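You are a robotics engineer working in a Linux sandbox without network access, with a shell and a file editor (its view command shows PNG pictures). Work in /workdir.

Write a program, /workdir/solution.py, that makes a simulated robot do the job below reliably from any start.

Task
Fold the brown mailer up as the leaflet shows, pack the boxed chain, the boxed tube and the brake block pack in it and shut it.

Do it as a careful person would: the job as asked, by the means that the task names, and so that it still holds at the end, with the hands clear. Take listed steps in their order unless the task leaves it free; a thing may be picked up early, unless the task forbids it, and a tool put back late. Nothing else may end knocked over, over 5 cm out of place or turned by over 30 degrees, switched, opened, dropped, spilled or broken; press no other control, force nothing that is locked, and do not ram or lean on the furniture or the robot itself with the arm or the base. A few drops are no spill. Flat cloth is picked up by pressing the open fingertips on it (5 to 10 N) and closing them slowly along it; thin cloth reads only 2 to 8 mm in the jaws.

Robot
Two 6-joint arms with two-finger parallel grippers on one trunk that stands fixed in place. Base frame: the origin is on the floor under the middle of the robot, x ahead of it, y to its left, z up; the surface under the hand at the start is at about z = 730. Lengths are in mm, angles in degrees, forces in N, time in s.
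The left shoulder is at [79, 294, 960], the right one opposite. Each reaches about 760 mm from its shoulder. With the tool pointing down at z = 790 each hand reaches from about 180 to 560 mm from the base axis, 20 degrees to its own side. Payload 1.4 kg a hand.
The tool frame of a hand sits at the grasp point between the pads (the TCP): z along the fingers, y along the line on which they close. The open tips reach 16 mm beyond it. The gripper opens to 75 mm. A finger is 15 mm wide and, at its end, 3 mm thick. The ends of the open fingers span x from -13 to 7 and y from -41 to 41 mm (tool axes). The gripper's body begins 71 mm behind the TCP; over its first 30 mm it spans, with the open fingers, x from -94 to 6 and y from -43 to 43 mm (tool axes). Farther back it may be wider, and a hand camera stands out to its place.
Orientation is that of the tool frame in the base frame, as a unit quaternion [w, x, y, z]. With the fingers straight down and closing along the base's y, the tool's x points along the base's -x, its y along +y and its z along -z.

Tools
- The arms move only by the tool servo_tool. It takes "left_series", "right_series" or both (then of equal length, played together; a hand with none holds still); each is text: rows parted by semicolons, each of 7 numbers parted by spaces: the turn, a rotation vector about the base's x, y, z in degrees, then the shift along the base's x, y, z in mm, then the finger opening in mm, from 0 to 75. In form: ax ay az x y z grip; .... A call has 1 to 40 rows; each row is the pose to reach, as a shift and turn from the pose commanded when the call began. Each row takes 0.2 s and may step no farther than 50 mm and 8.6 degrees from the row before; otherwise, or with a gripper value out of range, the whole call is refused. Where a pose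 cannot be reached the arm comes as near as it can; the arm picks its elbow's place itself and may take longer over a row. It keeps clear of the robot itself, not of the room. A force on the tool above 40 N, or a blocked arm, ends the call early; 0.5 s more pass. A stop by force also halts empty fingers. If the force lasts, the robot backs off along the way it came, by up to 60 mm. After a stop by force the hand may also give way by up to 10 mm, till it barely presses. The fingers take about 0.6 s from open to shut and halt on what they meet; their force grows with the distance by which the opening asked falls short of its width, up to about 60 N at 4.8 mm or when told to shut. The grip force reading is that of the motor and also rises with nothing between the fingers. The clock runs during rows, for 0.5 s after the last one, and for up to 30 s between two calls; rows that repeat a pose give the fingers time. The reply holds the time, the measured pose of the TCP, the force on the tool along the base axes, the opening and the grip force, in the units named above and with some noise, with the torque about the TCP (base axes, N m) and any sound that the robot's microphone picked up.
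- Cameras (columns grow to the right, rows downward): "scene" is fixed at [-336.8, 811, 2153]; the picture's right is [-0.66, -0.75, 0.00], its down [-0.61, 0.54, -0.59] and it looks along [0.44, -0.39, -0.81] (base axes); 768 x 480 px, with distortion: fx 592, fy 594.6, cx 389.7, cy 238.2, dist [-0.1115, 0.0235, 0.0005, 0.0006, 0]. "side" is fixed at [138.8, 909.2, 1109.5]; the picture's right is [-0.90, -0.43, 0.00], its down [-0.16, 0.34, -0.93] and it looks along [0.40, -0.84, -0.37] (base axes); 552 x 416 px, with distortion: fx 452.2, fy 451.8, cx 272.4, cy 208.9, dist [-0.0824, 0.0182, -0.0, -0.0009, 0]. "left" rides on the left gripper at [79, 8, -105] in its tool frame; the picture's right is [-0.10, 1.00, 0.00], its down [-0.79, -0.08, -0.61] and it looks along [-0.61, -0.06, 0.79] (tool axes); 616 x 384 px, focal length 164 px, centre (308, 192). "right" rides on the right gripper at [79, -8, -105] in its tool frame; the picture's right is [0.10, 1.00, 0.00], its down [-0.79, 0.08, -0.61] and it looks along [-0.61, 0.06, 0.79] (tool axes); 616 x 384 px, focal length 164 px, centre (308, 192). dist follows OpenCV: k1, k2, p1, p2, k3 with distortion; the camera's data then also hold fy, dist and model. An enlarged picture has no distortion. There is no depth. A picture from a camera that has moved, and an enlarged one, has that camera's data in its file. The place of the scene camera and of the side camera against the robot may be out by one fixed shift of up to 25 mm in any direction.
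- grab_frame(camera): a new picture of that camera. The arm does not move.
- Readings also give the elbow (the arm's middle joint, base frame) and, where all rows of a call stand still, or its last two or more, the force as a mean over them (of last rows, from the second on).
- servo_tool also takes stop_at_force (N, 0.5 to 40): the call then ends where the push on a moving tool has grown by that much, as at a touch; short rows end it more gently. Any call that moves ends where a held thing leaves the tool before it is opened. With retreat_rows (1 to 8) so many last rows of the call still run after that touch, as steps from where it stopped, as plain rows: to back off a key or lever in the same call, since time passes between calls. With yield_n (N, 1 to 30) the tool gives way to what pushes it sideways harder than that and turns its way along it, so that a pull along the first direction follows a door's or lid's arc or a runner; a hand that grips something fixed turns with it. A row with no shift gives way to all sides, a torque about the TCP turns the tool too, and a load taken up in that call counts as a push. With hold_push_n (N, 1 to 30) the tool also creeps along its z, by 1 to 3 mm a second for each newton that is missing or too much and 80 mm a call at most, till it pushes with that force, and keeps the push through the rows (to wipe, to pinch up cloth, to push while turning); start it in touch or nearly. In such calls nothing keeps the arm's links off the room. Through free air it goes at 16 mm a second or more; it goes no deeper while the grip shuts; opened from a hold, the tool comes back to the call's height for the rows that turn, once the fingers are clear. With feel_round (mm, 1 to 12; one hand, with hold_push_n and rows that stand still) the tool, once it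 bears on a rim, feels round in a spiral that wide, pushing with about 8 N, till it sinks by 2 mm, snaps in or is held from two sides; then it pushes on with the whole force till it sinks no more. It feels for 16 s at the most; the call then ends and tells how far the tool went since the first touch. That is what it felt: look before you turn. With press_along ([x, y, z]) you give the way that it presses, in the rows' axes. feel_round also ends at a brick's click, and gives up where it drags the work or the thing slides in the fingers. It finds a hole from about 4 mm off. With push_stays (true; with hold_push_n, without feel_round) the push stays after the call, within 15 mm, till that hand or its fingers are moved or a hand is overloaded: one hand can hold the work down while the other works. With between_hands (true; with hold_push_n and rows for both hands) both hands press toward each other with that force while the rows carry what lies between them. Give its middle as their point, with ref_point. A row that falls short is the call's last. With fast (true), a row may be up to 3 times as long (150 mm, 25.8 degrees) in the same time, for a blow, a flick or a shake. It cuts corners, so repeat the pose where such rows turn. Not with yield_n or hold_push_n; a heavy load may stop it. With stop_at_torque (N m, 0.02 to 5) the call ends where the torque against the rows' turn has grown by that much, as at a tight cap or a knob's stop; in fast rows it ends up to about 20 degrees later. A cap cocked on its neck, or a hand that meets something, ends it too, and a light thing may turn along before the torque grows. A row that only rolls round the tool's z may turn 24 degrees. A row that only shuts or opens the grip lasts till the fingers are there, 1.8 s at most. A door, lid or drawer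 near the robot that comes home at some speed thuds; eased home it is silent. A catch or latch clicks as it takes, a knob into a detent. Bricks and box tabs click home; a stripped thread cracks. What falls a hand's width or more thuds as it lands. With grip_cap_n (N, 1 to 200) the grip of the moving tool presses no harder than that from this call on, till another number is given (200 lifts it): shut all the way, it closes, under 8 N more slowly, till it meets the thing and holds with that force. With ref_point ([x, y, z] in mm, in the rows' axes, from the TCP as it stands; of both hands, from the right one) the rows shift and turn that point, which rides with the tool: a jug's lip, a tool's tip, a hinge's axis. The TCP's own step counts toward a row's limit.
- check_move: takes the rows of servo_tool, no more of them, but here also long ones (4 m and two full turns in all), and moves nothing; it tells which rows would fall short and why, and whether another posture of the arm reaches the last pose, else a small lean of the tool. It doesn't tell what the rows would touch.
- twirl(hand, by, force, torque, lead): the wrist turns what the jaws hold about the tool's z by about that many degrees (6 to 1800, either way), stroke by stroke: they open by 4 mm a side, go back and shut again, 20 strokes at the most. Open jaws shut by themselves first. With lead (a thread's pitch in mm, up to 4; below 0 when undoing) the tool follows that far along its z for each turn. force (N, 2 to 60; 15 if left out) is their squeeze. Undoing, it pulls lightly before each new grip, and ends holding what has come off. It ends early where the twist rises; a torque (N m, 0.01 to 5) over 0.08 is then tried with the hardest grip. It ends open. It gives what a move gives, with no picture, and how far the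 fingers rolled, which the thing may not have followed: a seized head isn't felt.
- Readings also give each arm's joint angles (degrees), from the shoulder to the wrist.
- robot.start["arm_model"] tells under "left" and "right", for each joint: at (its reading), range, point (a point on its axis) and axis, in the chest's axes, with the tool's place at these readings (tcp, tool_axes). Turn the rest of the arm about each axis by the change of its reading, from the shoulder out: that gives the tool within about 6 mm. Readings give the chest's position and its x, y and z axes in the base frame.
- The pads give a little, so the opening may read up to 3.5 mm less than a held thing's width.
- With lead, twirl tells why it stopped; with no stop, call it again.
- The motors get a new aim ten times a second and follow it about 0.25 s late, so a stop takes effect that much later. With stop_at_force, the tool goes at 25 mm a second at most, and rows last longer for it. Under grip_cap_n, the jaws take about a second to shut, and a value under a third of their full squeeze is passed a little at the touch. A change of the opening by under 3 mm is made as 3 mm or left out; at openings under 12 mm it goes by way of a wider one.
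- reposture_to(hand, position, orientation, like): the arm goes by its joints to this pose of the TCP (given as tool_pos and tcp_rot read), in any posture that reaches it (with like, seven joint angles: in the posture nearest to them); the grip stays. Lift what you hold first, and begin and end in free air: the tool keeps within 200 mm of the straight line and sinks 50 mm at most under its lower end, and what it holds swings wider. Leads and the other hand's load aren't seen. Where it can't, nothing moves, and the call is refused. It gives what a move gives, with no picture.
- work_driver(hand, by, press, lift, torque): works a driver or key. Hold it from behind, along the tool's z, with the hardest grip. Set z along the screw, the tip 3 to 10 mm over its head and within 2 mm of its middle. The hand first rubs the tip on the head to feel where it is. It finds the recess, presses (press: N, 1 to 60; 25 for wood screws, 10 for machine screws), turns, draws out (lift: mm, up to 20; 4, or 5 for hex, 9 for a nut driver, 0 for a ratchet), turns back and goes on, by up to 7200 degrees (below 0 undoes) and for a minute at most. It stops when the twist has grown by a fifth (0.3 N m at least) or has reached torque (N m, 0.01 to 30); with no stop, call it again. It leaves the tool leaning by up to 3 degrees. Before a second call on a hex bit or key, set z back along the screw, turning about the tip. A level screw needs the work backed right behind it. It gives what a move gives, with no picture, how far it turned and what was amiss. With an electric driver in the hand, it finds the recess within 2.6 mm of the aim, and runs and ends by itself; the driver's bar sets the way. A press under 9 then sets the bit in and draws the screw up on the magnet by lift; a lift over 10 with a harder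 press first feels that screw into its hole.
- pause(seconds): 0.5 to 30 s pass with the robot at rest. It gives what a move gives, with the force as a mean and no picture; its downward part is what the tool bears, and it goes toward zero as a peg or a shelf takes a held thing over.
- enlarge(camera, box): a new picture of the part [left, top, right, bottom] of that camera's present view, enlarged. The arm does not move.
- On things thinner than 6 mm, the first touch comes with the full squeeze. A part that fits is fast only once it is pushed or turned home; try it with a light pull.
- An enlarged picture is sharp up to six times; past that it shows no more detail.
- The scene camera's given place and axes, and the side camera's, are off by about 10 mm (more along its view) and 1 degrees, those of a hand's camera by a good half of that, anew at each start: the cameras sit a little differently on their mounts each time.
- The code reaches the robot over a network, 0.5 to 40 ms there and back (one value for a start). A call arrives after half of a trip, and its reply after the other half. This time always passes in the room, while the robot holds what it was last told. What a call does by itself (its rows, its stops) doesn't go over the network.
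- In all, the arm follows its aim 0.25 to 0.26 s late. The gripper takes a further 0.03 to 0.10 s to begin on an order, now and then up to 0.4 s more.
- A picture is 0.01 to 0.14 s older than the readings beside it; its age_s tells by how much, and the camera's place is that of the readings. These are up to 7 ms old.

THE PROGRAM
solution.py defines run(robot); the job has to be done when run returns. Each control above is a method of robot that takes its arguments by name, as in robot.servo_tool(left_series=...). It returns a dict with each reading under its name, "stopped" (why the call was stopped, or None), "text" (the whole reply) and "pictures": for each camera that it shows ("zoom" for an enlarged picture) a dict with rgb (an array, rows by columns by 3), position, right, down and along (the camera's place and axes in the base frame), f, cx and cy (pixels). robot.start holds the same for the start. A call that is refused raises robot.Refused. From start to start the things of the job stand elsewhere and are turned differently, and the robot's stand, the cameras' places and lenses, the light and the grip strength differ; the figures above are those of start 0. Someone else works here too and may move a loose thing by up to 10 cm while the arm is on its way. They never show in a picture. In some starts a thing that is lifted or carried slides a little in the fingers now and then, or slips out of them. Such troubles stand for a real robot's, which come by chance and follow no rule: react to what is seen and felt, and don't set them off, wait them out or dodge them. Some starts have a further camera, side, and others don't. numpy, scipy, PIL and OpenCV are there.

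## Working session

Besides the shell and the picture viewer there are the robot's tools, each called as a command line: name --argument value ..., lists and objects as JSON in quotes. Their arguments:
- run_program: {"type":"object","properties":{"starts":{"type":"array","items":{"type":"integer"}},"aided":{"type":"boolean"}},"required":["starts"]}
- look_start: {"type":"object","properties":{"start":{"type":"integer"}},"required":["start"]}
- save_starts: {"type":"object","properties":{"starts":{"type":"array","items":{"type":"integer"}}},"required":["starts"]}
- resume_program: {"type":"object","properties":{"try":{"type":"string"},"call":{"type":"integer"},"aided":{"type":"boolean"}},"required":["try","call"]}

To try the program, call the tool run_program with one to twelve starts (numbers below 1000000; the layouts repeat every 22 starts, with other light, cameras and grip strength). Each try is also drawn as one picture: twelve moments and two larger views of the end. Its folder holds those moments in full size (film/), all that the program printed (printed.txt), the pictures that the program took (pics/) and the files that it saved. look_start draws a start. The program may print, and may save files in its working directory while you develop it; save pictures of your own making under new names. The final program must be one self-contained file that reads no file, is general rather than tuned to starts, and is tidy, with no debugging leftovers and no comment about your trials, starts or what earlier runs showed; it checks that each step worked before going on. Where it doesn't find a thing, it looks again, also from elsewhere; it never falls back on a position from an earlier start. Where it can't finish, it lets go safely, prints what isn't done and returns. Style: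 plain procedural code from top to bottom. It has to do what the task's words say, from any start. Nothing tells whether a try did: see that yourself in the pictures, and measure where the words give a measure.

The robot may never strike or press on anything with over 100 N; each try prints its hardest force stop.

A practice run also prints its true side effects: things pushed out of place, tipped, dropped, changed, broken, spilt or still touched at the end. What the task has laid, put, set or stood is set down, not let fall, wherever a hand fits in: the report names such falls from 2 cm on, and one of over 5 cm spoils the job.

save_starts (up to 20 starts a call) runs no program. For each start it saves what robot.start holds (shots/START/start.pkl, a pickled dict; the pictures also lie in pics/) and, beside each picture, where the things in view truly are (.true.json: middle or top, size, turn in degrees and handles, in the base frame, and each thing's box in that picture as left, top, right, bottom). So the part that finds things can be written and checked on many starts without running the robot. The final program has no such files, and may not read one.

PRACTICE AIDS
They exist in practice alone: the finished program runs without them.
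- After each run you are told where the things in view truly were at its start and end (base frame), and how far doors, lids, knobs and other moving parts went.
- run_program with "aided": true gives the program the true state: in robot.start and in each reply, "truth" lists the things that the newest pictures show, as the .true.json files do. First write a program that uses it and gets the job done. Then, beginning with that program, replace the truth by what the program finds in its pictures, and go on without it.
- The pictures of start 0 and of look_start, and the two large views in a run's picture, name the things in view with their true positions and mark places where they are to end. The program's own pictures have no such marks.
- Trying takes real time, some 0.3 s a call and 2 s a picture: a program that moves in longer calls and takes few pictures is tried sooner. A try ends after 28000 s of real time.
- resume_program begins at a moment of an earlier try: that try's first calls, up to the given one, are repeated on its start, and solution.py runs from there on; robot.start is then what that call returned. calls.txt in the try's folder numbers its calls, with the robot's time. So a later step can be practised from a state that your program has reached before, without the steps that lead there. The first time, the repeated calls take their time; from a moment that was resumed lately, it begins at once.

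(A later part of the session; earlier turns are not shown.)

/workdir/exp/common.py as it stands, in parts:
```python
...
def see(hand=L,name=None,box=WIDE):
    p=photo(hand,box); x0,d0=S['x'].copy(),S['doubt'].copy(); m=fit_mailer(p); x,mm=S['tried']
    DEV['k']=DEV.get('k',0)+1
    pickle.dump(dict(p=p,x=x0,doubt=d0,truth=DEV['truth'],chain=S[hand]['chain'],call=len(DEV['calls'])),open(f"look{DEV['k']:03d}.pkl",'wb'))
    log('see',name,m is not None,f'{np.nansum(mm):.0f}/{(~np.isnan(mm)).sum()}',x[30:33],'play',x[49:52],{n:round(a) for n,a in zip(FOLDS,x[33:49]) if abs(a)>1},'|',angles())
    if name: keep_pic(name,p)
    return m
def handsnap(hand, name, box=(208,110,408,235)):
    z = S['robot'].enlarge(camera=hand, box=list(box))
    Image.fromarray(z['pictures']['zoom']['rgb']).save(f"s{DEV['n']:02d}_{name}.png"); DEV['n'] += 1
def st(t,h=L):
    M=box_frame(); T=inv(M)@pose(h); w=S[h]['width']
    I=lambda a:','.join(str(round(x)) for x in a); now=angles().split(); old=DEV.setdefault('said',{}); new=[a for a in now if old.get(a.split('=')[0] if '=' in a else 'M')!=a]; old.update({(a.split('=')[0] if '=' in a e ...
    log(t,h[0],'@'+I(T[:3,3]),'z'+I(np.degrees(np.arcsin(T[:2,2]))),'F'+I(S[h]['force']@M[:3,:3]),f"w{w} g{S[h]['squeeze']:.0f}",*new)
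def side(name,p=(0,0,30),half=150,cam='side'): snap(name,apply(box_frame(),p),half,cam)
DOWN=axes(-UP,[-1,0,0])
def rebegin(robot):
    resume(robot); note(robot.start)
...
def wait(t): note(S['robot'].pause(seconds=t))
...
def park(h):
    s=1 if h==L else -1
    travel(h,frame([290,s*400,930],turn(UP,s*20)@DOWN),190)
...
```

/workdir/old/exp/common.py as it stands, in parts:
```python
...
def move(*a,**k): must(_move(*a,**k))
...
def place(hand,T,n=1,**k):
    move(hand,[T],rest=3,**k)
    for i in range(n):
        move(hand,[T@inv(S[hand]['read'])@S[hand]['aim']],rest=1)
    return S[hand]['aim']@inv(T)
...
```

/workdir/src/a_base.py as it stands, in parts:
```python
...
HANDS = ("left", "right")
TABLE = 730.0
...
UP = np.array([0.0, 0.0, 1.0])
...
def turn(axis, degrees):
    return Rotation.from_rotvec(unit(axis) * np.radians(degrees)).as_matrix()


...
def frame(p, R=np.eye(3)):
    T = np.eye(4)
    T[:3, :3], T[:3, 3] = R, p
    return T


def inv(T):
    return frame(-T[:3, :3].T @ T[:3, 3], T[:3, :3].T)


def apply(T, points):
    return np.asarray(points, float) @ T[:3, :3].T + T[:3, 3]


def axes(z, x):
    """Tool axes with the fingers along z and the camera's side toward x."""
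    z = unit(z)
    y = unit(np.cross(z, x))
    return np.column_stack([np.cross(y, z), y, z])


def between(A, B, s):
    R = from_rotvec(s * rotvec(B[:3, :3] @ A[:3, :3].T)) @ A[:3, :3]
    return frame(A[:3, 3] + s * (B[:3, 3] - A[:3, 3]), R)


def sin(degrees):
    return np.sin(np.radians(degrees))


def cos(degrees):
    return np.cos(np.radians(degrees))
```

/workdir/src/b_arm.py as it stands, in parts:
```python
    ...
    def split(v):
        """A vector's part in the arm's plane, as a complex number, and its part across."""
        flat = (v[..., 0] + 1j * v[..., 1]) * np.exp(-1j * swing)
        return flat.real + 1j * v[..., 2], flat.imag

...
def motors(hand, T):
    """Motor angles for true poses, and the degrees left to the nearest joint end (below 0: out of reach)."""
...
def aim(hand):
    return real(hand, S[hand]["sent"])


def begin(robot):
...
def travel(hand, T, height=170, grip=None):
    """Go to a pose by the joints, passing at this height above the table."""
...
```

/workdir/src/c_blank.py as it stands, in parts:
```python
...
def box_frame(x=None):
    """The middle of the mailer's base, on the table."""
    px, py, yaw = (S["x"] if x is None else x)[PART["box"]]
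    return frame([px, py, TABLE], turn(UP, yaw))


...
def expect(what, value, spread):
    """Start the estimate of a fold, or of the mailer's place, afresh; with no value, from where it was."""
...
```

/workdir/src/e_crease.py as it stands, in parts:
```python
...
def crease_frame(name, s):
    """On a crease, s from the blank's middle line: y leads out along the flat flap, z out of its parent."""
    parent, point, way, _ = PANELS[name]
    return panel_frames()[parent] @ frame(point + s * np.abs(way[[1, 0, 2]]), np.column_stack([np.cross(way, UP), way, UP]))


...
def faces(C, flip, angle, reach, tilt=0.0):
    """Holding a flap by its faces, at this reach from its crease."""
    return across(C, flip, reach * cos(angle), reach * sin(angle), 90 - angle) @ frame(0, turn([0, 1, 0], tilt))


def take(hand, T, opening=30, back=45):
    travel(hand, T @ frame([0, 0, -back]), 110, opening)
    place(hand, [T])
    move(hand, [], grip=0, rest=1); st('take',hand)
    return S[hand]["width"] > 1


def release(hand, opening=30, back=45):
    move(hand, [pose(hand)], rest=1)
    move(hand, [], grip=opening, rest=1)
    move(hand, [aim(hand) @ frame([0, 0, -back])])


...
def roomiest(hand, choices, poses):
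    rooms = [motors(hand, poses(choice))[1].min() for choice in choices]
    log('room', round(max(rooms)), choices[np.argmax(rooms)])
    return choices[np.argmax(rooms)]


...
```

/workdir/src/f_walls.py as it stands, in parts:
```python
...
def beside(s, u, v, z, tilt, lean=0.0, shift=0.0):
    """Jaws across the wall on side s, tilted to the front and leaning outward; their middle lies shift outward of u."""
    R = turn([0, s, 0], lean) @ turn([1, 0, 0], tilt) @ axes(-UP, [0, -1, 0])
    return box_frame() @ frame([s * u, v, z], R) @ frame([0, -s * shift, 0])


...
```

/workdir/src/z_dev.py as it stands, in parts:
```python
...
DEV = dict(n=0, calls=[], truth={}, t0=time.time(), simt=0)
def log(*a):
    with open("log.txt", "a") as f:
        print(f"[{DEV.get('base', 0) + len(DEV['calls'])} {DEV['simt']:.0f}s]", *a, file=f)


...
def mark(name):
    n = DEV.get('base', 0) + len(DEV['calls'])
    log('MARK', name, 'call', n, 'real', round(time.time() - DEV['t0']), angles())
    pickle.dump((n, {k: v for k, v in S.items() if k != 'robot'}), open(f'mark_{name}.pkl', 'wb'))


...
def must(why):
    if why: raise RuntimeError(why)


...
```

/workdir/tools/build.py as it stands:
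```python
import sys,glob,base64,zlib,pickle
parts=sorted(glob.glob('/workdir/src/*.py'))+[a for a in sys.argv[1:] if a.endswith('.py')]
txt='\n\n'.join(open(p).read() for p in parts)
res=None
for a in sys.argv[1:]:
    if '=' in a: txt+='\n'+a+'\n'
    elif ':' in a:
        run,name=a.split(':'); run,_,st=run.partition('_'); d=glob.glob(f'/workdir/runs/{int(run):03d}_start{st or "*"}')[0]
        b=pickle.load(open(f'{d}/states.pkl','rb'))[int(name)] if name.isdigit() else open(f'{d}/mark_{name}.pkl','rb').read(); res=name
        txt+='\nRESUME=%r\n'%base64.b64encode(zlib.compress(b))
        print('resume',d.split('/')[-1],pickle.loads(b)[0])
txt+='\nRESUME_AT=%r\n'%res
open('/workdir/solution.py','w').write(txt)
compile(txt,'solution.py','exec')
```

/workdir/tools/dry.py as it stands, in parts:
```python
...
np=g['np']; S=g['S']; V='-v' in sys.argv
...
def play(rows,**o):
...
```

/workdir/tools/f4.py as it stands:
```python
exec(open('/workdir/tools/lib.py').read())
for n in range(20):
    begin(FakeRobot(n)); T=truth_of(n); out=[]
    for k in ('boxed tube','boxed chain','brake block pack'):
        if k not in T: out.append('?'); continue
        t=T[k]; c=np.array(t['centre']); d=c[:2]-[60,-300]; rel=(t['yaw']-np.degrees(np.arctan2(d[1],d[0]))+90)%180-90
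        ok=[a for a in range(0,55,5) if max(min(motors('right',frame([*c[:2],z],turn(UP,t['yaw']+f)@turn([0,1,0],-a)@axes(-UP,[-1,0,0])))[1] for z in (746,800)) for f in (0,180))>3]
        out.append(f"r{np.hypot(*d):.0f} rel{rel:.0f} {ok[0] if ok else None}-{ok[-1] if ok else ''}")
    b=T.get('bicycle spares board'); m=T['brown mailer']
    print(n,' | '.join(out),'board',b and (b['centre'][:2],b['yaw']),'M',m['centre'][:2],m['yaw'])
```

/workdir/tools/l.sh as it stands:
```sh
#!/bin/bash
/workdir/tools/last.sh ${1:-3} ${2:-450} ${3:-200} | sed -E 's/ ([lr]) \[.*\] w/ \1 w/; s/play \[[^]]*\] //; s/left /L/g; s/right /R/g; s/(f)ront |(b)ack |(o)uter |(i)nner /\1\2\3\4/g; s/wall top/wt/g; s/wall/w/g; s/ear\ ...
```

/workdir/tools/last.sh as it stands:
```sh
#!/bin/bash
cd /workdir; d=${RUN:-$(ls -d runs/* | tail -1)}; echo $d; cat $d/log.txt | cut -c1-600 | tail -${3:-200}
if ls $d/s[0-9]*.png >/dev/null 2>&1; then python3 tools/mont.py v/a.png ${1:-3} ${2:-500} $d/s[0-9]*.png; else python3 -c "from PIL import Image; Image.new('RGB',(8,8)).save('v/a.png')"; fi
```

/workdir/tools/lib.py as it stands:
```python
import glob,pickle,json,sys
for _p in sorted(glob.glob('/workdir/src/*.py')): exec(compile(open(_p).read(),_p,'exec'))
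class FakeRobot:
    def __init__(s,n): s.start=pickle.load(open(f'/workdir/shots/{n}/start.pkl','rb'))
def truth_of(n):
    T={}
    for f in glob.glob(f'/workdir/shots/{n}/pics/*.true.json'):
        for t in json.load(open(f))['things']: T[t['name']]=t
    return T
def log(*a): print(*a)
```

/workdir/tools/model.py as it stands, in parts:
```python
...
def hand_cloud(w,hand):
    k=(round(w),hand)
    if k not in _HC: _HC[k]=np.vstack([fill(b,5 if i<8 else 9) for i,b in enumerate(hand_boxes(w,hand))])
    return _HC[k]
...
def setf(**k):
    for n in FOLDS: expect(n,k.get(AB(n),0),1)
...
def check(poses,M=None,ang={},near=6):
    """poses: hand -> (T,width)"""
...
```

```bash
cd /workdir && cat > src/g_lid.py <<'EOF'
# ---------------------------------------------------------------- the lid
def lid_frame(angle):
    """On the lid's hinge: z leads along the lid, y out of its top."""
    return box_frame() @ frame([0, 59, 62.5], turn([1, 0, 0], angle))


def by_wing(s, angle, tilt, flip, lid=0.0, height=62, reach=30):
    """Holding a lid wing by its faces, from above and outside."""
    wing = lid_frame(lid) @ frame([s * 87.4, 0, height], turn(UP, -s * angle))
    return wing @ frame([s * reach, 0, 0], axes([-s * sin(tilt), 0, -cos(tilt)], [s * flip, 0, 0]))


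def by_tuck(angle, lid, flip, u=0.0, tilt=0.0, reach=32):
    """Holding the tuck flap by its faces."""
    tuck = lid_frame(lid) @ frame([u, 0, 114.3], turn([1, 0, 0], angle))
    return tuck @ frame([0, 0, reach], axes([-sin(tilt), 0, -cos(tilt)], [flip, 0, 0]))
EOF
cat > tools/g4.py <<'EOF'
exec(open('/workdir/tools/lib.py').read()); exec(open('/workdir/tools/model.py').read())
begin(FakeRobot(0))
BOX=dict(FW=90,BW=90,LFE=90,RFE=90,LBE=90,RBE=90,LOW=90,ROW=90,LWT=81,RWT=81,LIW=99,RIW=99)
for W in ((410,150,-60),(410,150,-90),(410,150,-113),(400,0,-90),(400,0,-50),(400,50,-70),(450,50,-90)):
    expect('box',W,1); setf(**BOX); print(W)
    for h in HANDS:
        for s in (-1,1):
            out=[]
            for flip in (1,-1):
                for t in (0,20,35,50):
                    A=np.arange(0,151,10); r=motors(h,[by_wing(s,a,t,flip) for a in A])[1]
                    ok=A[r>4]
                    out.append(f"f{flip}t{t}:{r.min():.0f}" if r.min()>4 else f"({ok.min() if len(ok) else ''}-{ok.max() if len(ok) else ''})")
            print(' ',h,s,*out)
        out=[]
        for flip in (1,-1):
            for t in (-30,0,30):
                A=np.arange(0,151,5); r=motors(h,[by_tuck(a,0,flip,0,t) for a in A])[1]; ok=A[r>4]
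                out.append(f"f{flip}t{t}:({ok.min() if len(ok) else ''}-{ok.max() if len(ok) else ''})")
        print('  tuck',h,*out)
expect('box',(410,150,-90),1)
for flip in (1,-1):
    for t in (0,20,35,50):
        for a in (130,140,150):
            setf(**BOX,LLW=a); print(flip,t,a,check({'left':(by_wing(-1,a,t,flip),3)},box_frame(),near=15).split(']')[1])
EOF
python3 tools/g4.py
```

```text
(410, 150, -60)
  left -1 f1t0:23 f1t20:12 (0-140) (0-130) (110-150) (0-150) (0-150) (0-140)
  left 1 (30-150) (50-150) (60-150) (70-150) (50-80) (60-90) (60-90) (70-90)
  tuck left f1t-30:(-) f1t0:(85-85) f1t30:(-) f-1t-30:(0-80) f-1t0:(5-85) f-1t30:(-)
  right -1 (-) (-) (-) (80-150) (-) (-) (-) (-)
  right 1 (-) (-) (40-120) (20-130) (-) (-) (20-20) (20-20)
  tuck right f1t-30:(65-100) f1t0:(40-95) f1t30:(25-90) f-1t-30:(70-95) f-1t0:(30-90) f-1t30:(25-95)
(410, 150, -90)
  left -1 f1t0:25 f1t20:27 f1t35:22 f1t50:11 (0-150) (0-150) (0-150) (0-150)
  left 1 (10-150) (20-150) (40-150) (40-150) (10-60) (30-60) (40-60) (40-60)
  tuck left f1t-30:(0-70) f1t0:(0-65) f1t30:(85-85) f-1t-30:(0-65) f-1t0:(5-80) f-1t30:(20-90)
  right -1 (-) (-) (-) (110-150) (-) (-) (-) (-)
  right 1 (-) (0-100) (0-110) (0-110) (-) (110-110) (110-110) (110-120)
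  tuck right f1t-30:(-) f1t0:(55-100) f1t30:(20-95) f-1t-30:(-) f-1t0:(80-90) f-1t30:(60-90)
(410, 150, -113)
  left -1 f1t0:19 f1t20:10 (10-150) (20-150) (0-40) (10-40) (10-50) (20-150)
  left 1 f1t0:18 f1t20:9 (10-150) (20-150) (0-40) (10-50) (10-50) (20-50)
  tuck left f1t-30:(5-85) f1t0:(5-70) f1t30:(5-70) f-1t-30:(5-70) f-1t0:(5-70) f-1t30:(5-85)
  right -1 (-) (-) (-) (130-150) (-) (-) (-) (-)
  right 1 (130-130) (0-100) (0-100) (0-100) (90-100) (80-100) (80-100) (80-100)
  tuck right f1t-30:(-) f1t0:(-) f1t30:(20-100) f-1t-30:(-) f-1t0:(-) f-1t30:(80-90)
(400, 0, -90)
  left -1 f1t0:18 f1t20:18 f1t35:12 (0-140) (0-150) (0-150) (0-150) (0-140)
  left 1 (-) (100-150) (80-150) (70-150) (-) (70-70) (70-80) (70-80)
  tuck left f1t-30:(40-80) f1t0:(70-85) f1t30:(-) f-1t-30:(0-80) f-1t0:(15-90) f-1t30:(55-80)
  right -1 (-) (100-150) (80-150) (70-150) (-) (70-70) (70-80) (70-80)
  right 1 f1t0:18 f1t20:18 f1t35:12 (0-140) (0-150) (0-150) (0-150) (0-140)
  tuck right f1t-30:(55-80) f1t0:(15-90) f1t30:(0-80) f-1t-30:(-) f-1t0:(70-85) f-1t30:(40-80)
(400, 0, -50)
  left -1 (0-130) (0-120) (0-110) (0-100) (80-150) (70-140) (70-120) (70-110)
  left 1 (-) (120-150) (110-150) (100-150) (-) (100-110) (100-110) (100-110)
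  tuck left f1t-30:(85-85) f1t0:(-) f1t30:(-) f-1t-30:(0-90) f-1t0:(-) f-1t30:(-)
  right -1 (-) (30-150) (30-150) (30-150) (30-40) (30-40) (30-40) (30-40)
  right 1 (-) (30-150) (30-150) (30-150) (30-30) (20-40) (30-40) (30-40)
  tuck right f1t-30:(15-90) f1t0:(10-80) f1t30:(10-80) f-1t-30:(15-85) f-1t0:(10-80) f-1t30:(15-85)
(400, 50, -70)
  left -1 f1t0:18 f1t20:8 (0-140) (0-130) (110-150) (100-150) (0-140) (0-130)
  left 1 (-) (80-150) (80-150) (80-150) (80-80) (80-90) (80-90) (80-90)
  tuck left f1t-30:(65-80) f1t0:(85-85) f1t30:(-) f-1t-30:(0-85) f-1t0:(10-90) f-1t30:(-)
  right -1 (-) (-) (70-150) (60-150) (-) (-) (60-60) (60-60)
  right 1 (-) f1t20:7 f1t35:13 f1t50:12 (0-150) (0-150) (0-150) (0-150)
  tuck right f1t-30:(45-90) f1t0:(20-90) f1t30:(10-85) f-1t-30:(80-90) f-1t0:(15-85) f-1t30:(5-85)
(450, 50, -90)
  left -1 f1t0:11 f1t20:18 f1t35:17 f1t50:12 (0-150) (0-150) (0-150) (0-150)
  left 1 (-) (90-150) (70-150) (60-150) (-) (70-70) (60-70) (60-70)
  tuck left f1t-30:(0-80) f1t0:(55-85) f1t30:(90-90) f-1t-30:(5-80) f-1t0:(20-90) f-1t30:(45-90)
  right -1 (-) (-) (110-150) (90-150) (-) (-) (-) (-)
  right 1 (-) (0-130) (0-130) (0-130) (0-130) (0-130) (0-130) (0-130)
  tuck right f1t-30:(-) f1t0:(35-95) f1t30:(15-90) f-1t-30:(-) f-1t0:(70-90) f-1t30:(45-85)
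1 0 130  low124 LID:-1 TF:-1 LLW:-0
1 0 140  low124 LID:-1 TF:-1 LLW:-0
1 0 150  low124 LID:-1 TF:-1 LLW:-0
1 20 130  low122 LID:-1 TF:-1 LLW:-0
1 20 140  low122 LID:-1 TF:-1 LLW:-0
1 20 150  low122 LID:-1 TF:-1 LLW:-0
1 35 130  low121 LID:4 TF:-1 LLW:-0
1 35 140  low121 LID:1 TF:-1 LLW:-0
1 35 150  low121 LID:-1 TF:-1 LLW:-0
1 50 130  low119 TF:-0 LLW:-0
1 50 140  low119 LID:10 TF:-1 LLW:-0
1 50 150  low119 LID:-1 TF:-1 LLW:-0
-1 0 130  low124 LID:4 TF:-0 LLW:-0
-1 0 140  low124 LID:-1 TF:-1 LLW:-0
-1 0 150  low124 LID:-1 TF:-1 LLW:-0
-1 20 130  low122 LID:14 TF:7 LLW:-0
-1 20 140  low122 LID:10 TF:-1 LLW:-0
-1 20 150  low122 LID:2 TF:-1 LLW:-0
-1 35 130  low120 LID:15 LLW:-0
-1 35 140  low120 LID:9 TF:7 LLW:-0
-1 35 150  low120 LID:0 TF:-1 LLW:-0
-1 50 130  low96 LLW:-0
-1 50 140  low96 LID:12 LLW:-0
-1 50 150  low96 LID:0 TF:3 LLW:-0
```

```bash
cd /workdir && python3 tools/f4.py; cat shots/0/pics/*right*.true.json | python3 -c "
import json,sys
for t in json.load(sys.stdin)['things']:
    if 'mailer' not in t['name'] or 'inside' in t['name']: print(t)"
```

```text
0 r428 rel15 0-50 | r412 rel7 0-50 | r410 rel-4 0-50 board ([455.0, -183.0], -157.0) M [407.0, 270.0] -61.0
1 r562 rel33 25-50 | r613 rel43 40-50 | r667 rel47 None- board None M [434.0, 298.0] -98.0
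2 r581 rel88 None- | r498 rel-89 0-45 | r423 rel-89 0-50 board None M [410.0, 222.0] -29.0
3 r314 rel-62 0-50 | r387 rel-65 0-50 | r458 rel-70 0-50 board ([443.0, -348.0], 107.0) M [404.0, -5.0] -103.0
4 r558 rel-67 40-50 | r485 rel-60 0-50 | r420 rel-56 0-50 board None M [406.0, 233.0] -27.0
5 r635 rel62 None- | r563 rel62 35-50 | r498 rel56 5-50 board None M [418.0, 254.0] -63.0
6 r242 rel-32 0-25 | r292 rel-43 0-50 | r349 rel-53 0-50 board ([336.0, -210.0], 154.0) M [364.0, 220.0] -120.0
7 r292 rel-87 0-45 | r373 rel-85 0-50 | r449 rel-87 0-50 board ([431.0, -281.0], 97.0) M [472.0, 129.0] 177.0
8 r369 rel60 0-50 | r444 rel68 0-50 | r514 rel70 0-50 board ([499.0, -250.0], 73.0) M [297.0, 132.0] -70.0
9 r474 rel45 0-50 | r538 rel54 20-50 | r599 rel57 50-50 board None M [405.0, 189.0] -97.0
10 r411 rel-84 0-50 | r493 rel-83 0-50 | r568 rel-85 None- board None M [368.0, 15.0] -74.0
11 r316 rel19 0-45 | r297 rel7 0-35 | r299 rel-9 0-35 board ([355.0, -332.0], -180.0) M [359.0, 89.0] -120.0
12 r514 rel-72 0-50 | r437 rel-66 0-50 | r369 rel-62 0-50 board None M [353.0, 157.0] -103.0
13 r439 rel85 0-50 | r522 rel89 None- | r597 rel88 None- board None M [467.0, 256.0] -61.0
14 r340 rel-0 0-45 | r352 rel16 0-50 | r378 rel26 0-50 board ([410.0, -274.0], 19.0) M [473.0, 173.0] -167.0
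15 r374 rel-49 0-50 | r319 rel-36 0-50 | r279 rel-24 0-35 board ([376.0, -250.0], -28.0) M [417.0, 172.0] -120.0
16 r472 rel44 0-50 | r418 rel39 0-50 | r377 rel28 0-50 board ([478.0, -335.0], -147.0) M [445.0, 162.0] -106.0
17 r596 rel41 35-50 | r544 rel38 20-50 | r502 rel30 10-50 board None M [447.0, 290.0] -102.0
18 r512 rel44 10-50 | r457 rel39 0-50 | r412 rel30 0-50 board None M [405.0, 272.0] 28.0
19 r218 rel44 0-25 | r283 rel59 0-50 | r350 rel64 0-50 board ([322.0, -197.0], 79.0) M [419.0, 173.0] 159.0
{'name': 'boxed chain', 'centre': [454.0, -181.0, 749.0], 'size': [88.0, 52.0, 20.0], 'yaw': -156.0, 'tilt': 0, 'foot_top_z': [739.0, 759.0], 'box': [267, 138, 306, 186]}
{'name': 'brown mailer inside', 'top': [410.0, 272.0, 733.0], 'size': [152.0, 91.0], 'yaw': -61.0}
{'name': 'boxed tube', 'centre': [486.0, -257.0, 755.0], 'size': [92.0, 44.0, 32.0], 'yaw': -159.0, 'tilt': 0, 'foot_top_z': [739.0, 771.0], 'box': [226, 147, 264, 193]}
{'name': 'brake block pack', 'centre': [424.0, -111.0, 748.0], 'size': [74.0, 36.0, 18.0], 'yaw': -157.0, 'tilt': 0, 'foot_top_z': [739.0, 757.0], 'box': [312, 133, 337, 175]}
{'name': 'bicycle spares board', 'centre': [455.0, -183.0, 734.0], 'size': [130.0, 240.0, 9.0], 'yaw': -157.0, 'tilt': 0, 'foot_top_z': [730.0, 739.0], 'box': [219, 113, 349, 191]}
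```

```bash
cd /workdir && cat > exp/e29.py <<'EOF'
def item_frame(n):
    t=DEV['truth'][n]; return frame([*t['centre'][:2],t['foot_top_z'][0]],turn(UP,t['yaw']))
def main(robot):
    rebegin(robot)
    park(L)
    Ts={'boxed chain':(454,-181,-156),'boxed tube':(486,-257,-159),'brake block pack':(424,-111,-157)}
    for n,u,w,z,s in (('boxed chain',-36,52,6,-1),('boxed tube',46,44,16,1),('brake block pack',6,36,6,0)):
        x,y,a=Ts[n]; G=frame([x,y,739+z],turn(UP,a+180)@turn([0,1,0],-28)@DOWN)
        if s==0:
            travel(R,beside(1,4,-10,85,28),85,0); place(R,[beside(1,6,0,12,28)]); 
            must(play({R:[(aim(R),g) for g in np.linspace(10,62,10)]})); st('spread',R); move(R,[],grip=50,rest=1); move(R,[beside(1,4,-10,85,28)])
        travel(R,frame(45*UP)@G,85,w+18); place(R,[G]); st('at',R)
        move(R,[],grip=0,grip_cap_n=14,rest=2); st('shut',R)
        move(R,[frame(40*UP)@G],speed=80,rest=3); st('lifted',R)
        travel(R,beside(1,u,-10,75+z,28),75+z); handsnap(R,'held',(154,80,462,272))
        place(R,[beside(1,u,0,75+z,28),beside(1,u,0,z+9,28)],speed=80); st('low',R)
        move(R,[frame(-6*UP)@aim(R)],rest=2); st('down',R)
        move(R,[aim(R)@frame([0,s*3,0])],grip=w+7,grip_cap_n=200,rest=2); st('open',R)
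        move(R,[frame(75*UP)@aim(R)],speed=80); log(DEV['truth'].get(n))
    handsnap(R,'packed',(154,50,462,242)); park(R); mark('packed')
EOF
python3 tools/build.py exp/common.py exp/e29.py 63:boxed && python3 tools/dry.py
```

```text
resume 063_start0 386
place>move:13 right ROOM 4 row 0/9 [397. 183. 811.] [ 57.  67.  36.  51. 103.  28.]
move:16 right ROOM 5 row 4/5 [398. 180. 814.] [ 57.  66.  37.  50. 102.  28.]
dry ok
```

resume_program --try "063_start0" --call 386 --aided true

```text
start 0: the program ran to its end; ended at 877 s after 45 calls; force stops 0; side effects: none; picture: runs/064_start0/film.png
truly, at the start (base frame, mm): brown mailer middle [407.0, 270.0, 731.0], turned -61.0 degrees; boxed chain middle [454.0, -181.0, 749.0], turned -156.0 degrees; brown mailer inside top [410.0, 272.0, 733.0], turned -61.0 degrees; boxed tube middle [486.0, -257.0, 755.0], turned -159.0 degrees; brake block pack middle [424.0, -111.0, 748.0], turned -157.0 degrees; brown mailer front wall middle [329.0, 226.0, 731.0], turned to 0.0 degrees (shut 90.0, open 0.0); brown mailer right front ear middle [389.0, 121.0, 731.0], turned to -0.0 degrees (shut 90.0, open 0.0); bicycle spares board middle [455.0, -183.0, 734.0], turned -157.0 degrees; brown mailer right outer wall middle [470.0, 157.0, 731.0], turned to -0.0 degrees (shut 90.0, open 0.0); brown mailer left front ear middle [271.0, 333.0, 731.0], turned to -0.0 degrees (shut 90.0, open 0.0); brown mailer right wall top middle [486.0, 127.0, 731.0], turned to 0.0 degrees (shut 90.0, open 0.0); brown mailer back wall middle [485.0, 313.0, 731.0], turned to -0.0 degrees (shut 90.0, open 0.0); brown mailer right inner wall middle [502.0, 98.0, 731.0], turned to 0.0 degrees (shut 90.0, open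 0.0); brown mailer left outer wall middle [344.0, 382.0, 731.0], turned to -0.0 degrees (shut 90.0, open 0.0); brown mailer right back ear middle [543.0, 207.0, 731.0], turned to 0.0 degrees (shut 90.0, open 0.0); brown mailer left wall top middle [328.0, 412.0, 731.0], turned to 0.0 degrees (shut 90.0, open 0.0)
truly, at the end (base frame, mm): brown mailer middle [417.0, 155.0, 731.0], turned -61.0 degrees; boxed chain middle [387.0, 199.0, 743.0], turned -149.0 degrees; brown mailer inside top [421.0, 157.0, 733.0], turned -61.0 degrees; boxed tube middle [452.0, 97.0, 749.0], turned -151.0 degrees; brake block pack middle [417.0, 148.0, 742.0], turned -150.0 degrees; brown mailer left lid wing middle [416.0, 280.0, 851.0], turned to 2.6 degrees (shut 90.0, open 0.0); brown mailer left wall top middle [370.0, 238.0, 793.0], turned to 80.4 degrees (shut 90.0, open 0.0); brown mailer left outer wall middle [369.0, 241.0, 762.0], turned to 89.6 degrees (shut 90.0, open 0.0); brown mailer left inner wall middle [372.0, 235.0, 764.0], turned to 98.9 degrees (shut 90.0, open 0.0); brown mailer left front ear middle [342.0, 222.0, 761.0], turned to 89.5 degrees (shut 90.0, open 0.0); brown mailer tuck flap middle [472.0, 186.0, 934.0], turned to 0.5 degrees (shut 90.0, open 0.0); brown mailer lid middle [470.0, 185.0, 850.0], turned to -0.6 degrees (shut 90.0, open 0.0); brown mailer back wall middle [469.0, 184.0, 762.0], turned to 89.2 degrees (shut 90.0, open 0.0); brown mailer front wall middle [365.0, 126.0, 762.0], turned to 89.3 degrees (shut 90.0, open 0.0); bicycle spares board middle [455.0, -183.0, 734.0], turned -157.0 degrees; brown mailer right lid wing middle [524.0, 90.0, 851.0], turned to 0.5 degrees (shut 90.0, open 0.0)
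truly, parts that move: brown mailer front wall turns from 90 (shut) to 0 (open) degrees: 0 at the start, 0 to 89.3 on the way, 89.3 at the end; brown mailer right front ear turns from 90 (shut) to 0 (open) degrees: -0 at the start, -0 to 89.8 on the way, 89.5 at the end; brown mailer right outer wall turns from 90 (shut) to 0 (open) degrees: -0 at the start, -0 to 90.3 on the way, 89.6 at the end; brown mailer left front ear turns from 90 (shut) to 0 (open) degrees: -0 at the start, -0 to 89.8 on the way, 89.5 at the end; brown mailer right wall top turns from 90 (shut) to 0 (open) degrees: 0 at the start, 0 to 82.8 on the way, 82.8 at the end; brown mailer back wall turns from 90 (shut) to 0 (open) degrees: -0 at the start, -0 to 89.4 on the way, 89.2 at the end; brown mailer right inner wall turns from 90 (shut) to 0 (open) degrees: 0 at the start, 0 to 98.5 on the way, 97.4 at the end; brown mailer left outer wall turns from 90 (shut) to 0 (open) degrees: -0 at the start, -0 to 90.3 on the way, 89.6 at the end
```

```bash
cd /workdir && tools/l.sh 2 600
```

```text
runs/064_start0
[390 811s] at r @309,-131,14 z3,28 F-2,-2,2 w70.5 g0 M417,154,731,-61,t0 LBE=90 LFE=90 LIW=99 LLW=3 LOW=90 LWT=80 RFE=90 RIW=97 ROW=90 RWT=82
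[391 813s] shut r @309,-131,14 z3,28 F0,0,1 w51.5 g12
[392 815s] lifted r @308,-137,47 z3,26 F-1,1,-5 w51.5 g12
[396 822s] low r @-36,-1,13 z0,27 F6,-12,1 w51.5 g12 BW=89 FW=89
[397 823s] down r @-36,-1,11 z0,28 F-5,8,6 w51.5 g12
[398 824s] open r @-33,2,5 z0,28 F-8,12,-2 w58.6 g0
[399 825s] {name:boxed chain, centre:[395.0, 183.0, 743.0], size:[88.0, 52.0, 20.0], yaw:-150.0, tilt:0, foot_top_z:[733.0, 753.0], call:13}
[402 831s] at r @391,-141,22 z4,28 F1,4,-2 w61.5 g0 M418,154,731,-61,t0
[403 833s] shut r @389,-142,22 z4,27 F3,6,0 w43.2 g14
[404 835s] lifted r @389,-143,59 z4,27 F4,6,-3 w43.2 g14
[408 841s] low r @46,-1,25 z0,28 F4,-11,0 w43.2 g14
[409 842s] down r @45,0,20 z0,28 F0,-1,1 w43.2 g15
[410 844s] open r @42,2,20 z0,28 F4,-10,1 w51.2 g0
[411 845s] {name:boxed tube, centre:[438.0, 114.0, 749.0], size:[92.0, 44.0, 32.0], yaw:-150.0, tilt:0, foot_top_z:[733.0, 765.0], call:25}
[415 852s] spread r @7,5,14 z0,29 F1,-3,2 w61.8 g0 M417,155,731,-61,t0 RIW=98 RWT=83
[420 859s] at r @234,-124,14 z3,27 F1,2,1 w53.7 g0 RIW=97
[421 861s] shut r @233,-123,14 z3,28 F1,3,2 w35.5 g15
[422 862s] lifted r @234,-125,50 z3,27 F1,1,-5 w35.5 g15
[426 869s] low r @5,0,15 z0,28 F-1,1,3 w35.5 g16
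[427 870s] down r @5,-1,9 z0,28 F-4,6,4 w35.5 g15
[428 871s] open r @5,0,9 z0,28 F-1,1,2 w42.5 g0
[429 873s] {name:brake block pack, centre:[417.0, 148.0, 742.0], size:[74.0, 36.0, 18.0], yaw:-150.0, tilt:0, foot_top_z:[733.0, 751.0], call:43}
[431 877s] MARK packed call 431 real 104 M417,155,731,-61,t0 BW=89 FW=89 LBE=90 LFE=90 LIW=99 LLW=3 LOW=90 LWT=80
[431 877s] real time 104.07469534873962
```

View /workdir/v/a.png

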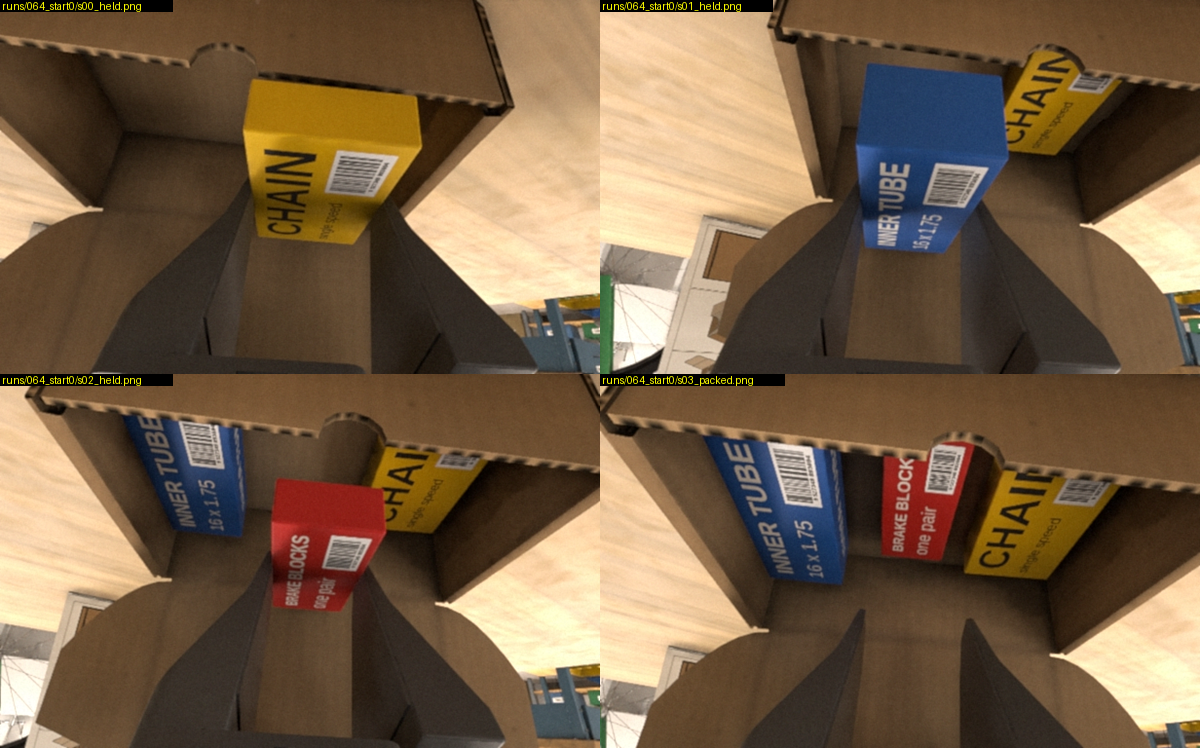

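```bash
cd /workdir
cat > tools/g5.py <<'EOF'
exec(open('/workdir/tools/lib.py').read()); exec(open('/workdir/tools/model.py').read())
begin(FakeRobot(0))
BOX=dict(FW=90,BW=90,LFE=90,RFE=90,LBE=90,RBE=90,LOW=90,ROW=90,LWT=81,RWT=81,LIW=99,RIW=99)
h='left'
for r in (330,360,390,420,450,480,510):
    a=np.degrees(np.arcsin(150/r)); W=(60+r*cos(a),150,-90-a)
    expect('box',W,1); setf(**BOX); out=[]
    for s in (-1,):
        for t in (30,40,50,60):
            A=np.arange(0,161,5); m=motors(h,[by_wing(s,a,t,1,0,55,32) for a in A])[1]
            ok=A[m>5]; out.append(f"t{t}({ok.min() if len(ok) else ''}-{ok.max() if len(ok) else ''}:{m[(A>=25)&(A<=150)].min():.0f})")
    for lid in (0,-15):
        for t in (0,30):
            A=np.arange(0,151,5); m=motors(h,[by_tuck(a,lid,1,0,t) for a in A])[1]; ok=A[m>4]
            out.append(f"T{lid},{t}:({ok.min() if len(ok) else ''}-{ok.max() if len(ok) else ''},{len(ok)*5-5})")
    print(np.round(W),*out)
for t in (40,50):
  for hh,d in ((62,30),(50,30),(70,38)):
    for a in (90,130,140,150):
        setf(**BOX,LLW=a); T=by_wing(-1,a,t,1,0,hh,d); X=apply(inv(box_frame())@T,hand_cloud(3,h)); k=(X[:,0]>-85)&(X[:,2]<np.interp(-X[:,0],[62,75,82,85],[231,224,210,177]))
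        i=np.argmax(X[k][:,1]) if k.any() else None
        print(t,hh,d,a,X[k][i].round() if k.any() else None,end=' | ')
    print()
EOF
python3 tools/g5.py
```

```text
[ 354.  150. -117.] t30(5-160:28) t40(15-160:22) t50(20-160:13) t60(30-160:3) T0,0:(0-55,55) T0,30:(0-60,60) T-15,0:(15-75,60) T-15,30:(15-80,65)
[ 387.  150. -115.] t30(5-160:30) t40(10-160:25) t50(20-160:18) t60(25-160:9) T0,0:(0-60,60) T0,30:(5-65,60) T-15,0:(20-85,65) T-15,30:(20-90,70)
[ 420.  150. -113.] t30(5-160:26) t40(15-160:26) t50(20-160:21) t60(25-160:13) T0,0:(5-70,65) T0,30:(5-75,70) T-15,0:(20-95,75) T-15,30:(25-95,70)
[ 452.  150. -111.] t30(15-160:22) t40(15-160:22) t50(20-160:20) t60(25-160:16) T0,0:(5-80,75) T0,30:(10-80,70) T-15,0:(25-95,70) T-15,30:(25-95,70)
[ 484.  150. -109.] t30(25-160:13) t40(25-160:16) t50(25-160:15) t60(25-160:11) T0,0:(10-80,70) T0,30:(10-80,70) T-15,0:(30-100,70) T-15,30:(30-100,70)
[ 516.  150. -108.] t30(35-160:-25) t40(30-160:-20) t50(30-160:-18) t60(30-160:-20) T0,0:(15-85,70) T0,30:(15-85,70) T-15,0:(35-100,65) T-15,30:(35-100,65)
[ 547.  150. -107.] t30(50-150:-52) t40(40-155:-46) t50(35-160:-43) t60(35-160:-43) T0,0:(20-85,65) T0,30:(25-85,60) T-15,0:(40-105,65) T-15,30:(45-105,60)
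40 62 30 90 [-67.  51. 228.] | 40 62 30 130 [-45.  76. 226.] | 40 62 30 140 [-49.  83. 226.] | 40 62 30 150 [-53.  89. 226.] | 
40 50 30 90 [-53.  57. 225.] | 40 50 30 130 [-53.  85. 225.] | 40 50 30 140 [-58.  91. 225.] | 40 50 30 150 [-64.  95. 225.] | 
40 70 38 90 [-68.  39. 227.] | 40 70 38 130 [-36.  65. 229.] | 40 70 38 140 [-38.  73. 229.] | 40 70 38 150 [-41.  82. 229.] | 
50 62 30 90 [-84.  33. 130.] | 50 62 30 130 [-34.  62. 227.] | 50 62 30 140 [-35.  71. 227.] | 50 62 30 150 [-38.  80. 227.] | 
50 50 30 90 [-53.  37. 228.] | 50 50 30 130 [-41.  70. 228.] | 50 50 30 140 [-43.  78. 228.] | 50 50 30 150 [-47.  85. 228.] | 
50 70 38 90 [-84.  25. 138.] | 50 70 38 130 [-25.  52. 229.] | 50 70 38 140 [-25.  63. 229.] | 50 70 38 150 [-26.  73. 229.] | 
```

```bash
cd /workdir && cat > exp/e30.py <<'EOF'
def slide(hand, goal):
    here, there = box_frame(), frame([*goal[:2], TABLE], turn(UP, goal[2]))
    shifts = [between(here, there, k) @ inv(here) for k in np.linspace(0, 1, 9)]
    def poses(choice):
        s, flip, tilt = choice
        return [shift @ faces(crease_frame("front wall", s), flip, 90, 38, tilt) for shift in shifts]
    path = poses(roomiest(hand, [(25*f, f, t) for f in (1, -1) for t in (0, -20, 20)], poses))
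    take(hand, path[0],18)
    place(hand, path, speed=70); st('slid')
    release(hand,18)
    expect("box", goal, [8, 8, 5])
def front_view(name):
    travel(L,beside(-1,0,-70,130,35),130,60); move(L,[],rest=2); return see(L,name)
def main(robot):
    rebegin(robot)
    slide(L,(452,150,-111)); front_view('q'); mark('Q')
    for s in (-1,1):
        G=lambda a: by_wing(s,a,58,1,0,66,34)
        travel(L,G(25)@frame([0,0,-40]),170,40); place(L,[G(25)]); move(L,[],grip=0,rest=1); st('took')
        move(L,[G(a) for a in np.linspace(25,150,14)],rest=2); st('over'); side('over',(0,0,120),150); wait(12); st('held')
        move(L,[G(a) for a in np.linspace(150,93,6)],rest=1); release(L,20,40); st('rel')
        expect(HANDS[s>0]+' lid wing',88,8); expect('lid',0,6); expect('tuck flap',0,6); expect('box',None,[8,8,4]); front_view('w')
    mark('wings')
    take(L,by_tuck(12,0,1),30,30)
    move(L,[by_tuck(a,l,1) for a,l in np.linspace((12,0),(92,-15),12)],rest=2); st('tuck'); side('tuck',(0,0,120),150); wait(8)
    move(L,[by_tuck(a,l,1) for a,l in np.linspace((92,-15),(56,0),5)],rest=1); release(L,24,40)
    expect('tuck flap',52,8); expect('lid',0,6); expect('box',None,[8,8,4]); move(L,[],rest=1); see(L,'t'); mark('tuck')
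EOF
python3 tools/build.py exp/common.py exp/e30.py 64:packed && python3 tools/dry.py
```

```text
resume 064_start0 431
travel:5 left ROOM 2 row 14/15 [534. 278. 880.] [ -12.   57.   51.   86.   36. -107.]
travel:5 left ROOM 1 row 14/15 [427.   0. 880.] [ 57.  58.  49.  87. 150. 107.]
dry ok
```

```bash
cd /workdir && sed -i 's/travel(L,G(25)@frame(\[0,0,-40\]),170,40)/travel(L,G(25)@frame([0,0,-36]),170,56)/' exp/e30.py && python3 tools/build.py exp/common.py exp/e30.py 64:packed && python3 tools/dry.py
```

```text
resume 064_start0 431
travel:5 left ROOM 2 row 13/15 [534. 273. 905.] [ -11.   53.   51.   86.   37. -104.]
travel:5 left ROOM 2 row 13/15 [431.   3. 907.] [ 56.  53.  50.  86. 149. 105.]
dry ok
```

resume_program --try "064_start0" --call 431 --aided true

```text
start 0: the program ran to its end; ended at 996 s after 55 calls; force stops 0; side effects: pk board was pushed out of place; picture: runs/065_start0/film.png
truly, at the start (base frame, mm): brown mailer middle [407.0, 270.0, 731.0], turned -61.0 degrees; boxed chain middle [454.0, -181.0, 749.0], turned -156.0 degrees; brown mailer inside top [410.0, 272.0, 733.0], turned -61.0 degrees; boxed tube middle [486.0, -257.0, 755.0], turned -159.0 degrees; brake block pack middle [424.0, -111.0, 748.0], turned -157.0 degrees; brown mailer front wall middle [329.0, 226.0, 731.0], turned to 0.0 degrees (shut 90.0, open 0.0); brown mailer right front ear middle [389.0, 121.0, 731.0], turned to -0.0 degrees (shut 90.0, open 0.0); bicycle spares board middle [455.0, -183.0, 734.0], turned -157.0 degrees; brown mailer right outer wall middle [470.0, 157.0, 731.0], turned to -0.0 degrees (shut 90.0, open 0.0); brown mailer left front ear middle [271.0, 333.0, 731.0], turned to -0.0 degrees (shut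 90.0, open 0.0); brown mailer right wall top middle [486.0, 127.0, 731.0], turned to 0.0 degrees (shut 90.0, open 0.0); brown mailer back wall middle [485.0, 313.0, 731.0], turned to -0.0 degrees (shut 90.0, open 0.0); brown mailer right inner wall middle [502.0, 98.0, 731.0], turned to 0.0 degrees (shut 90.0, open 0.0); brown mailer left outer wall middle [344.0, 382.0, 731.0], turned to -0.0 degrees (shut 90.0, open 0.0); brown mailer right back ear middle [543.0, 207.0, 731.0], turned to 0.0 degrees (shut 90.0, open 0.0); brown mailer left wall top middle [328.0, 412.0, 731.0], turned to 0.0 degrees (shut 90.0, open 0.0)
truly, at the end (base frame, mm): brown mailer middle [428.0, -27.0, 731.0], turned -95.0 degrees; boxed chain middle [428.0, 33.0, 743.0], turned 175.0 degrees; brown mailer inside top [432.0, -27.0, 733.0], turned -95.0 degrees; boxed tube middle [421.0, -89.0, 749.0], turned 174.0 degrees; brake block pack middle [421.0, -28.0, 742.0], turned 174.0 degrees; brown mailer left lid wing middle [450.0, 81.0, 830.0], turned to -12.9 degrees (shut 90.0, open 0.0); brown mailer left wall top middle [436.0, 68.0, 792.0], turned to 93.0 degrees (shut 90.0, open 0.0); brown mailer tuck flap middle [383.0, -23.0, 884.0], turned to -34.2 degrees (shut 90.0, open 0.0); brown mailer left outer wall middle [436.0, 71.0, 762.0], turned to 89.6 degrees (shut 90.0, open 0.0); brown mailer left inner wall middle [435.0, 64.0, 762.0], turned to 86.3 degrees (shut 90.0, open 0.0); brown mailer lid middle [439.0, -28.0, 826.0], turned to 54.2 degrees (shut 90.0, open 0.0); brown mailer back wall middle [486.0, -32.0, 762.0], turned to 90.7 degrees (shut 90.0, open 0.0); brown mailer front wall middle [369.0, -22.0, 762.0], turned to 89.4 degrees (shut 90.0, open 0.0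); bicycle spares board middle [470.0, -255.0, 734.0], turned -169.0 degrees; brown mailer right lid wing middle [432.0, -137.0, 830.0], turned to -12.3 degrees (shut 90.0, open 0.0); brown mailer right wall top middle [420.0, -122.0, 792.0], turned to 93.9 degrees (shut 90.0, open 0.0)
truly, parts that move: brown mailer front wall turns from 90 (shut) to 0 (open) degrees: 0 at the start, 0 to 89.4 on the way, 89.4 at the end; brown mailer right front ear turns from 90 (shut) to 0 (open) degrees: -0 at the start, -0 to 89.5 on the way, 89.5 at the end; brown mailer right outer wall turns from 90 (shut) to 0 (open) degrees: -0 at the start, -0 to 89.6 on the way, 89.6 at the end; brown mailer left front ear turns from 90 (shut) to 0 (open) degrees: -0 at the start, -0 to 89.5 on the way, 89.5 at the end; brown mailer right wall top turns from 90 (shut) to 0 (open) degrees: 0 at the start, 0 to 93.9 on the way, 93.9 at the end; brown mailer back wall turns from 90 (shut) to 0 (open) degrees: -0 at the start, -0 to 91.1 on the way, 90.7 at the end; brown mailer right inner wall turns from 90 (shut) to 0 (open) degrees: 0 at the start, 0 to 97.5 on the way, 85.4 at the end; brown mailer left outer wall turns from 90 (shut) to 0 (open) degrees: -0 at the start, -0 to 89.6 on the way, 89.6 at the end
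```

```bash
cd /workdir && tools/l.sh 3 450 | sed -E 's/\{fw.*Lfe/{/; s/Lbe.*Liw//; s/Rfe.*Riw//'
```

```text
runs/065_start0
[431 877s] room 39 (25, 1, 0)
[432 882s] STOPPED stopped in row 14 (Lhand):the held thing Lthe tool; the commanded pose is now the measured one
[436 890s] take l @26,-56,39 z0,1 F1,0,5 w1.3 g16 M512,34,731,-51,t0 BW=91 FW=89 LIW=86 LLW=-27 LOW=90 LWT=93 LID=88 RFE=90 RIW=85 RWT=94 TF=-69
[438 896s] slid l @-4,-22,40 z1,1 F6,3,1 w1.0 g13 M428,1,731,-101,t0 LID=87 TF=-68
[444 902s] see q False 20/60 [ 452.2  151.2 -113.6] {:89, :98, Llid wing:4, :97, Rlid wing:5} | M432,-1,731,-103,t0 BW=91 FW=89 LIW=86 LLW=-13 LOW=90 LWT=93 LID=54
[444 902s] MARK Q call 444 real 115 M432,-1,731,-103,t0 BW=91 FW=89 LIW=86 LLW=-13 LOW=90 LWT=93 LID=54 RFE=90 RIW=85 RWT=94 TF=-33
[448 910s] took l @-117,43,125 z51,21 F-5,5,-2 w0.0 g47 M432,-1,731,-103,t0 LLW=-13 LID=54 RLW=-12 TF=-33
[449 916s] over l @-56,44,129 z-47,26 F-3,-7,1 w0.0 g46
[452 928s] held l @-56,44,129 z-47,25 F-3,-7,0 w0.0 g46
[456 935s] rel l @-89,-7,149 z-3,58 F0,4,-2 w20.0 g0
[459 937s] see w False 20/65 [ 468.1  144.3 -110.7] {:89, :98, Llid wing:73, :97, Rlid wing:5} | M432,-1,731,-103,t0 BW=91 FW=89 LFE=90 LIW=86 LLW=-13 LOW=90 LWT=93 LID=54
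[463 945s] took l @119,46,131 z-50,21 F2,2,1 w0.0 g42 LFE=90 LID=57
[464 951s] over l @56,43,128 z47,26 F2,-7,0 w0.0 g42 M431,0,731,-103,t0 LID=54 TF=-32
[466 964s] held l @56,43,128 z47,26 F2,-7,1 w0.0 g43
[470 970s] rel l @82,-6,147 z3,58 F1,5,-2 w20.0 g0 M428,-26,731,-95,t0 TF=-34
[473 972s] see w False 23/65 [ 460.8  151.8 -114.2] {:89, :98, Llid wing:86, :97, Rlid wing:88} | M428,-27,731,-95,t0 BW=91 FW=89 LIW=86 LLW=-13 LOW=90 LWT=93 LID=54 RLW=-
[473 972s] MARK wings call 473 real 170 M428,-27,731,-95,t0 BW=91 FW=89 LIW=86 LLW=-13 LOW=90 LWT=93 LID=54 RLW=-12 RWT=94 TF=-34
[477 979s] take l @0,56,210 z0,12 F0,-10,-4 w0.0 g46 M428,-27,731,-95,t0
[478 982s] tuck l @-1,57,177 z0,77 F1,0,5 w0.0 g46
[486 996s] see t False 27/92 [ 461.2  145.  -109.1] {:89, :98, Llid wing:84, :97, Rlid wing:90} | M428,-27,731,-95,t0 BW=91 FW=89 LIW=86 LLW=-13 LOW=9
[486 996s] MARK tuck call 486 real 187 M428,-27,731,-95,t0 BW=91 FW=89 LIW=86 LLW=-13 LOW=90 LWT=93 LID=54 RLW=-12 RWT=94 TF=-34
[486 996s] real time 186.85661816596985
```

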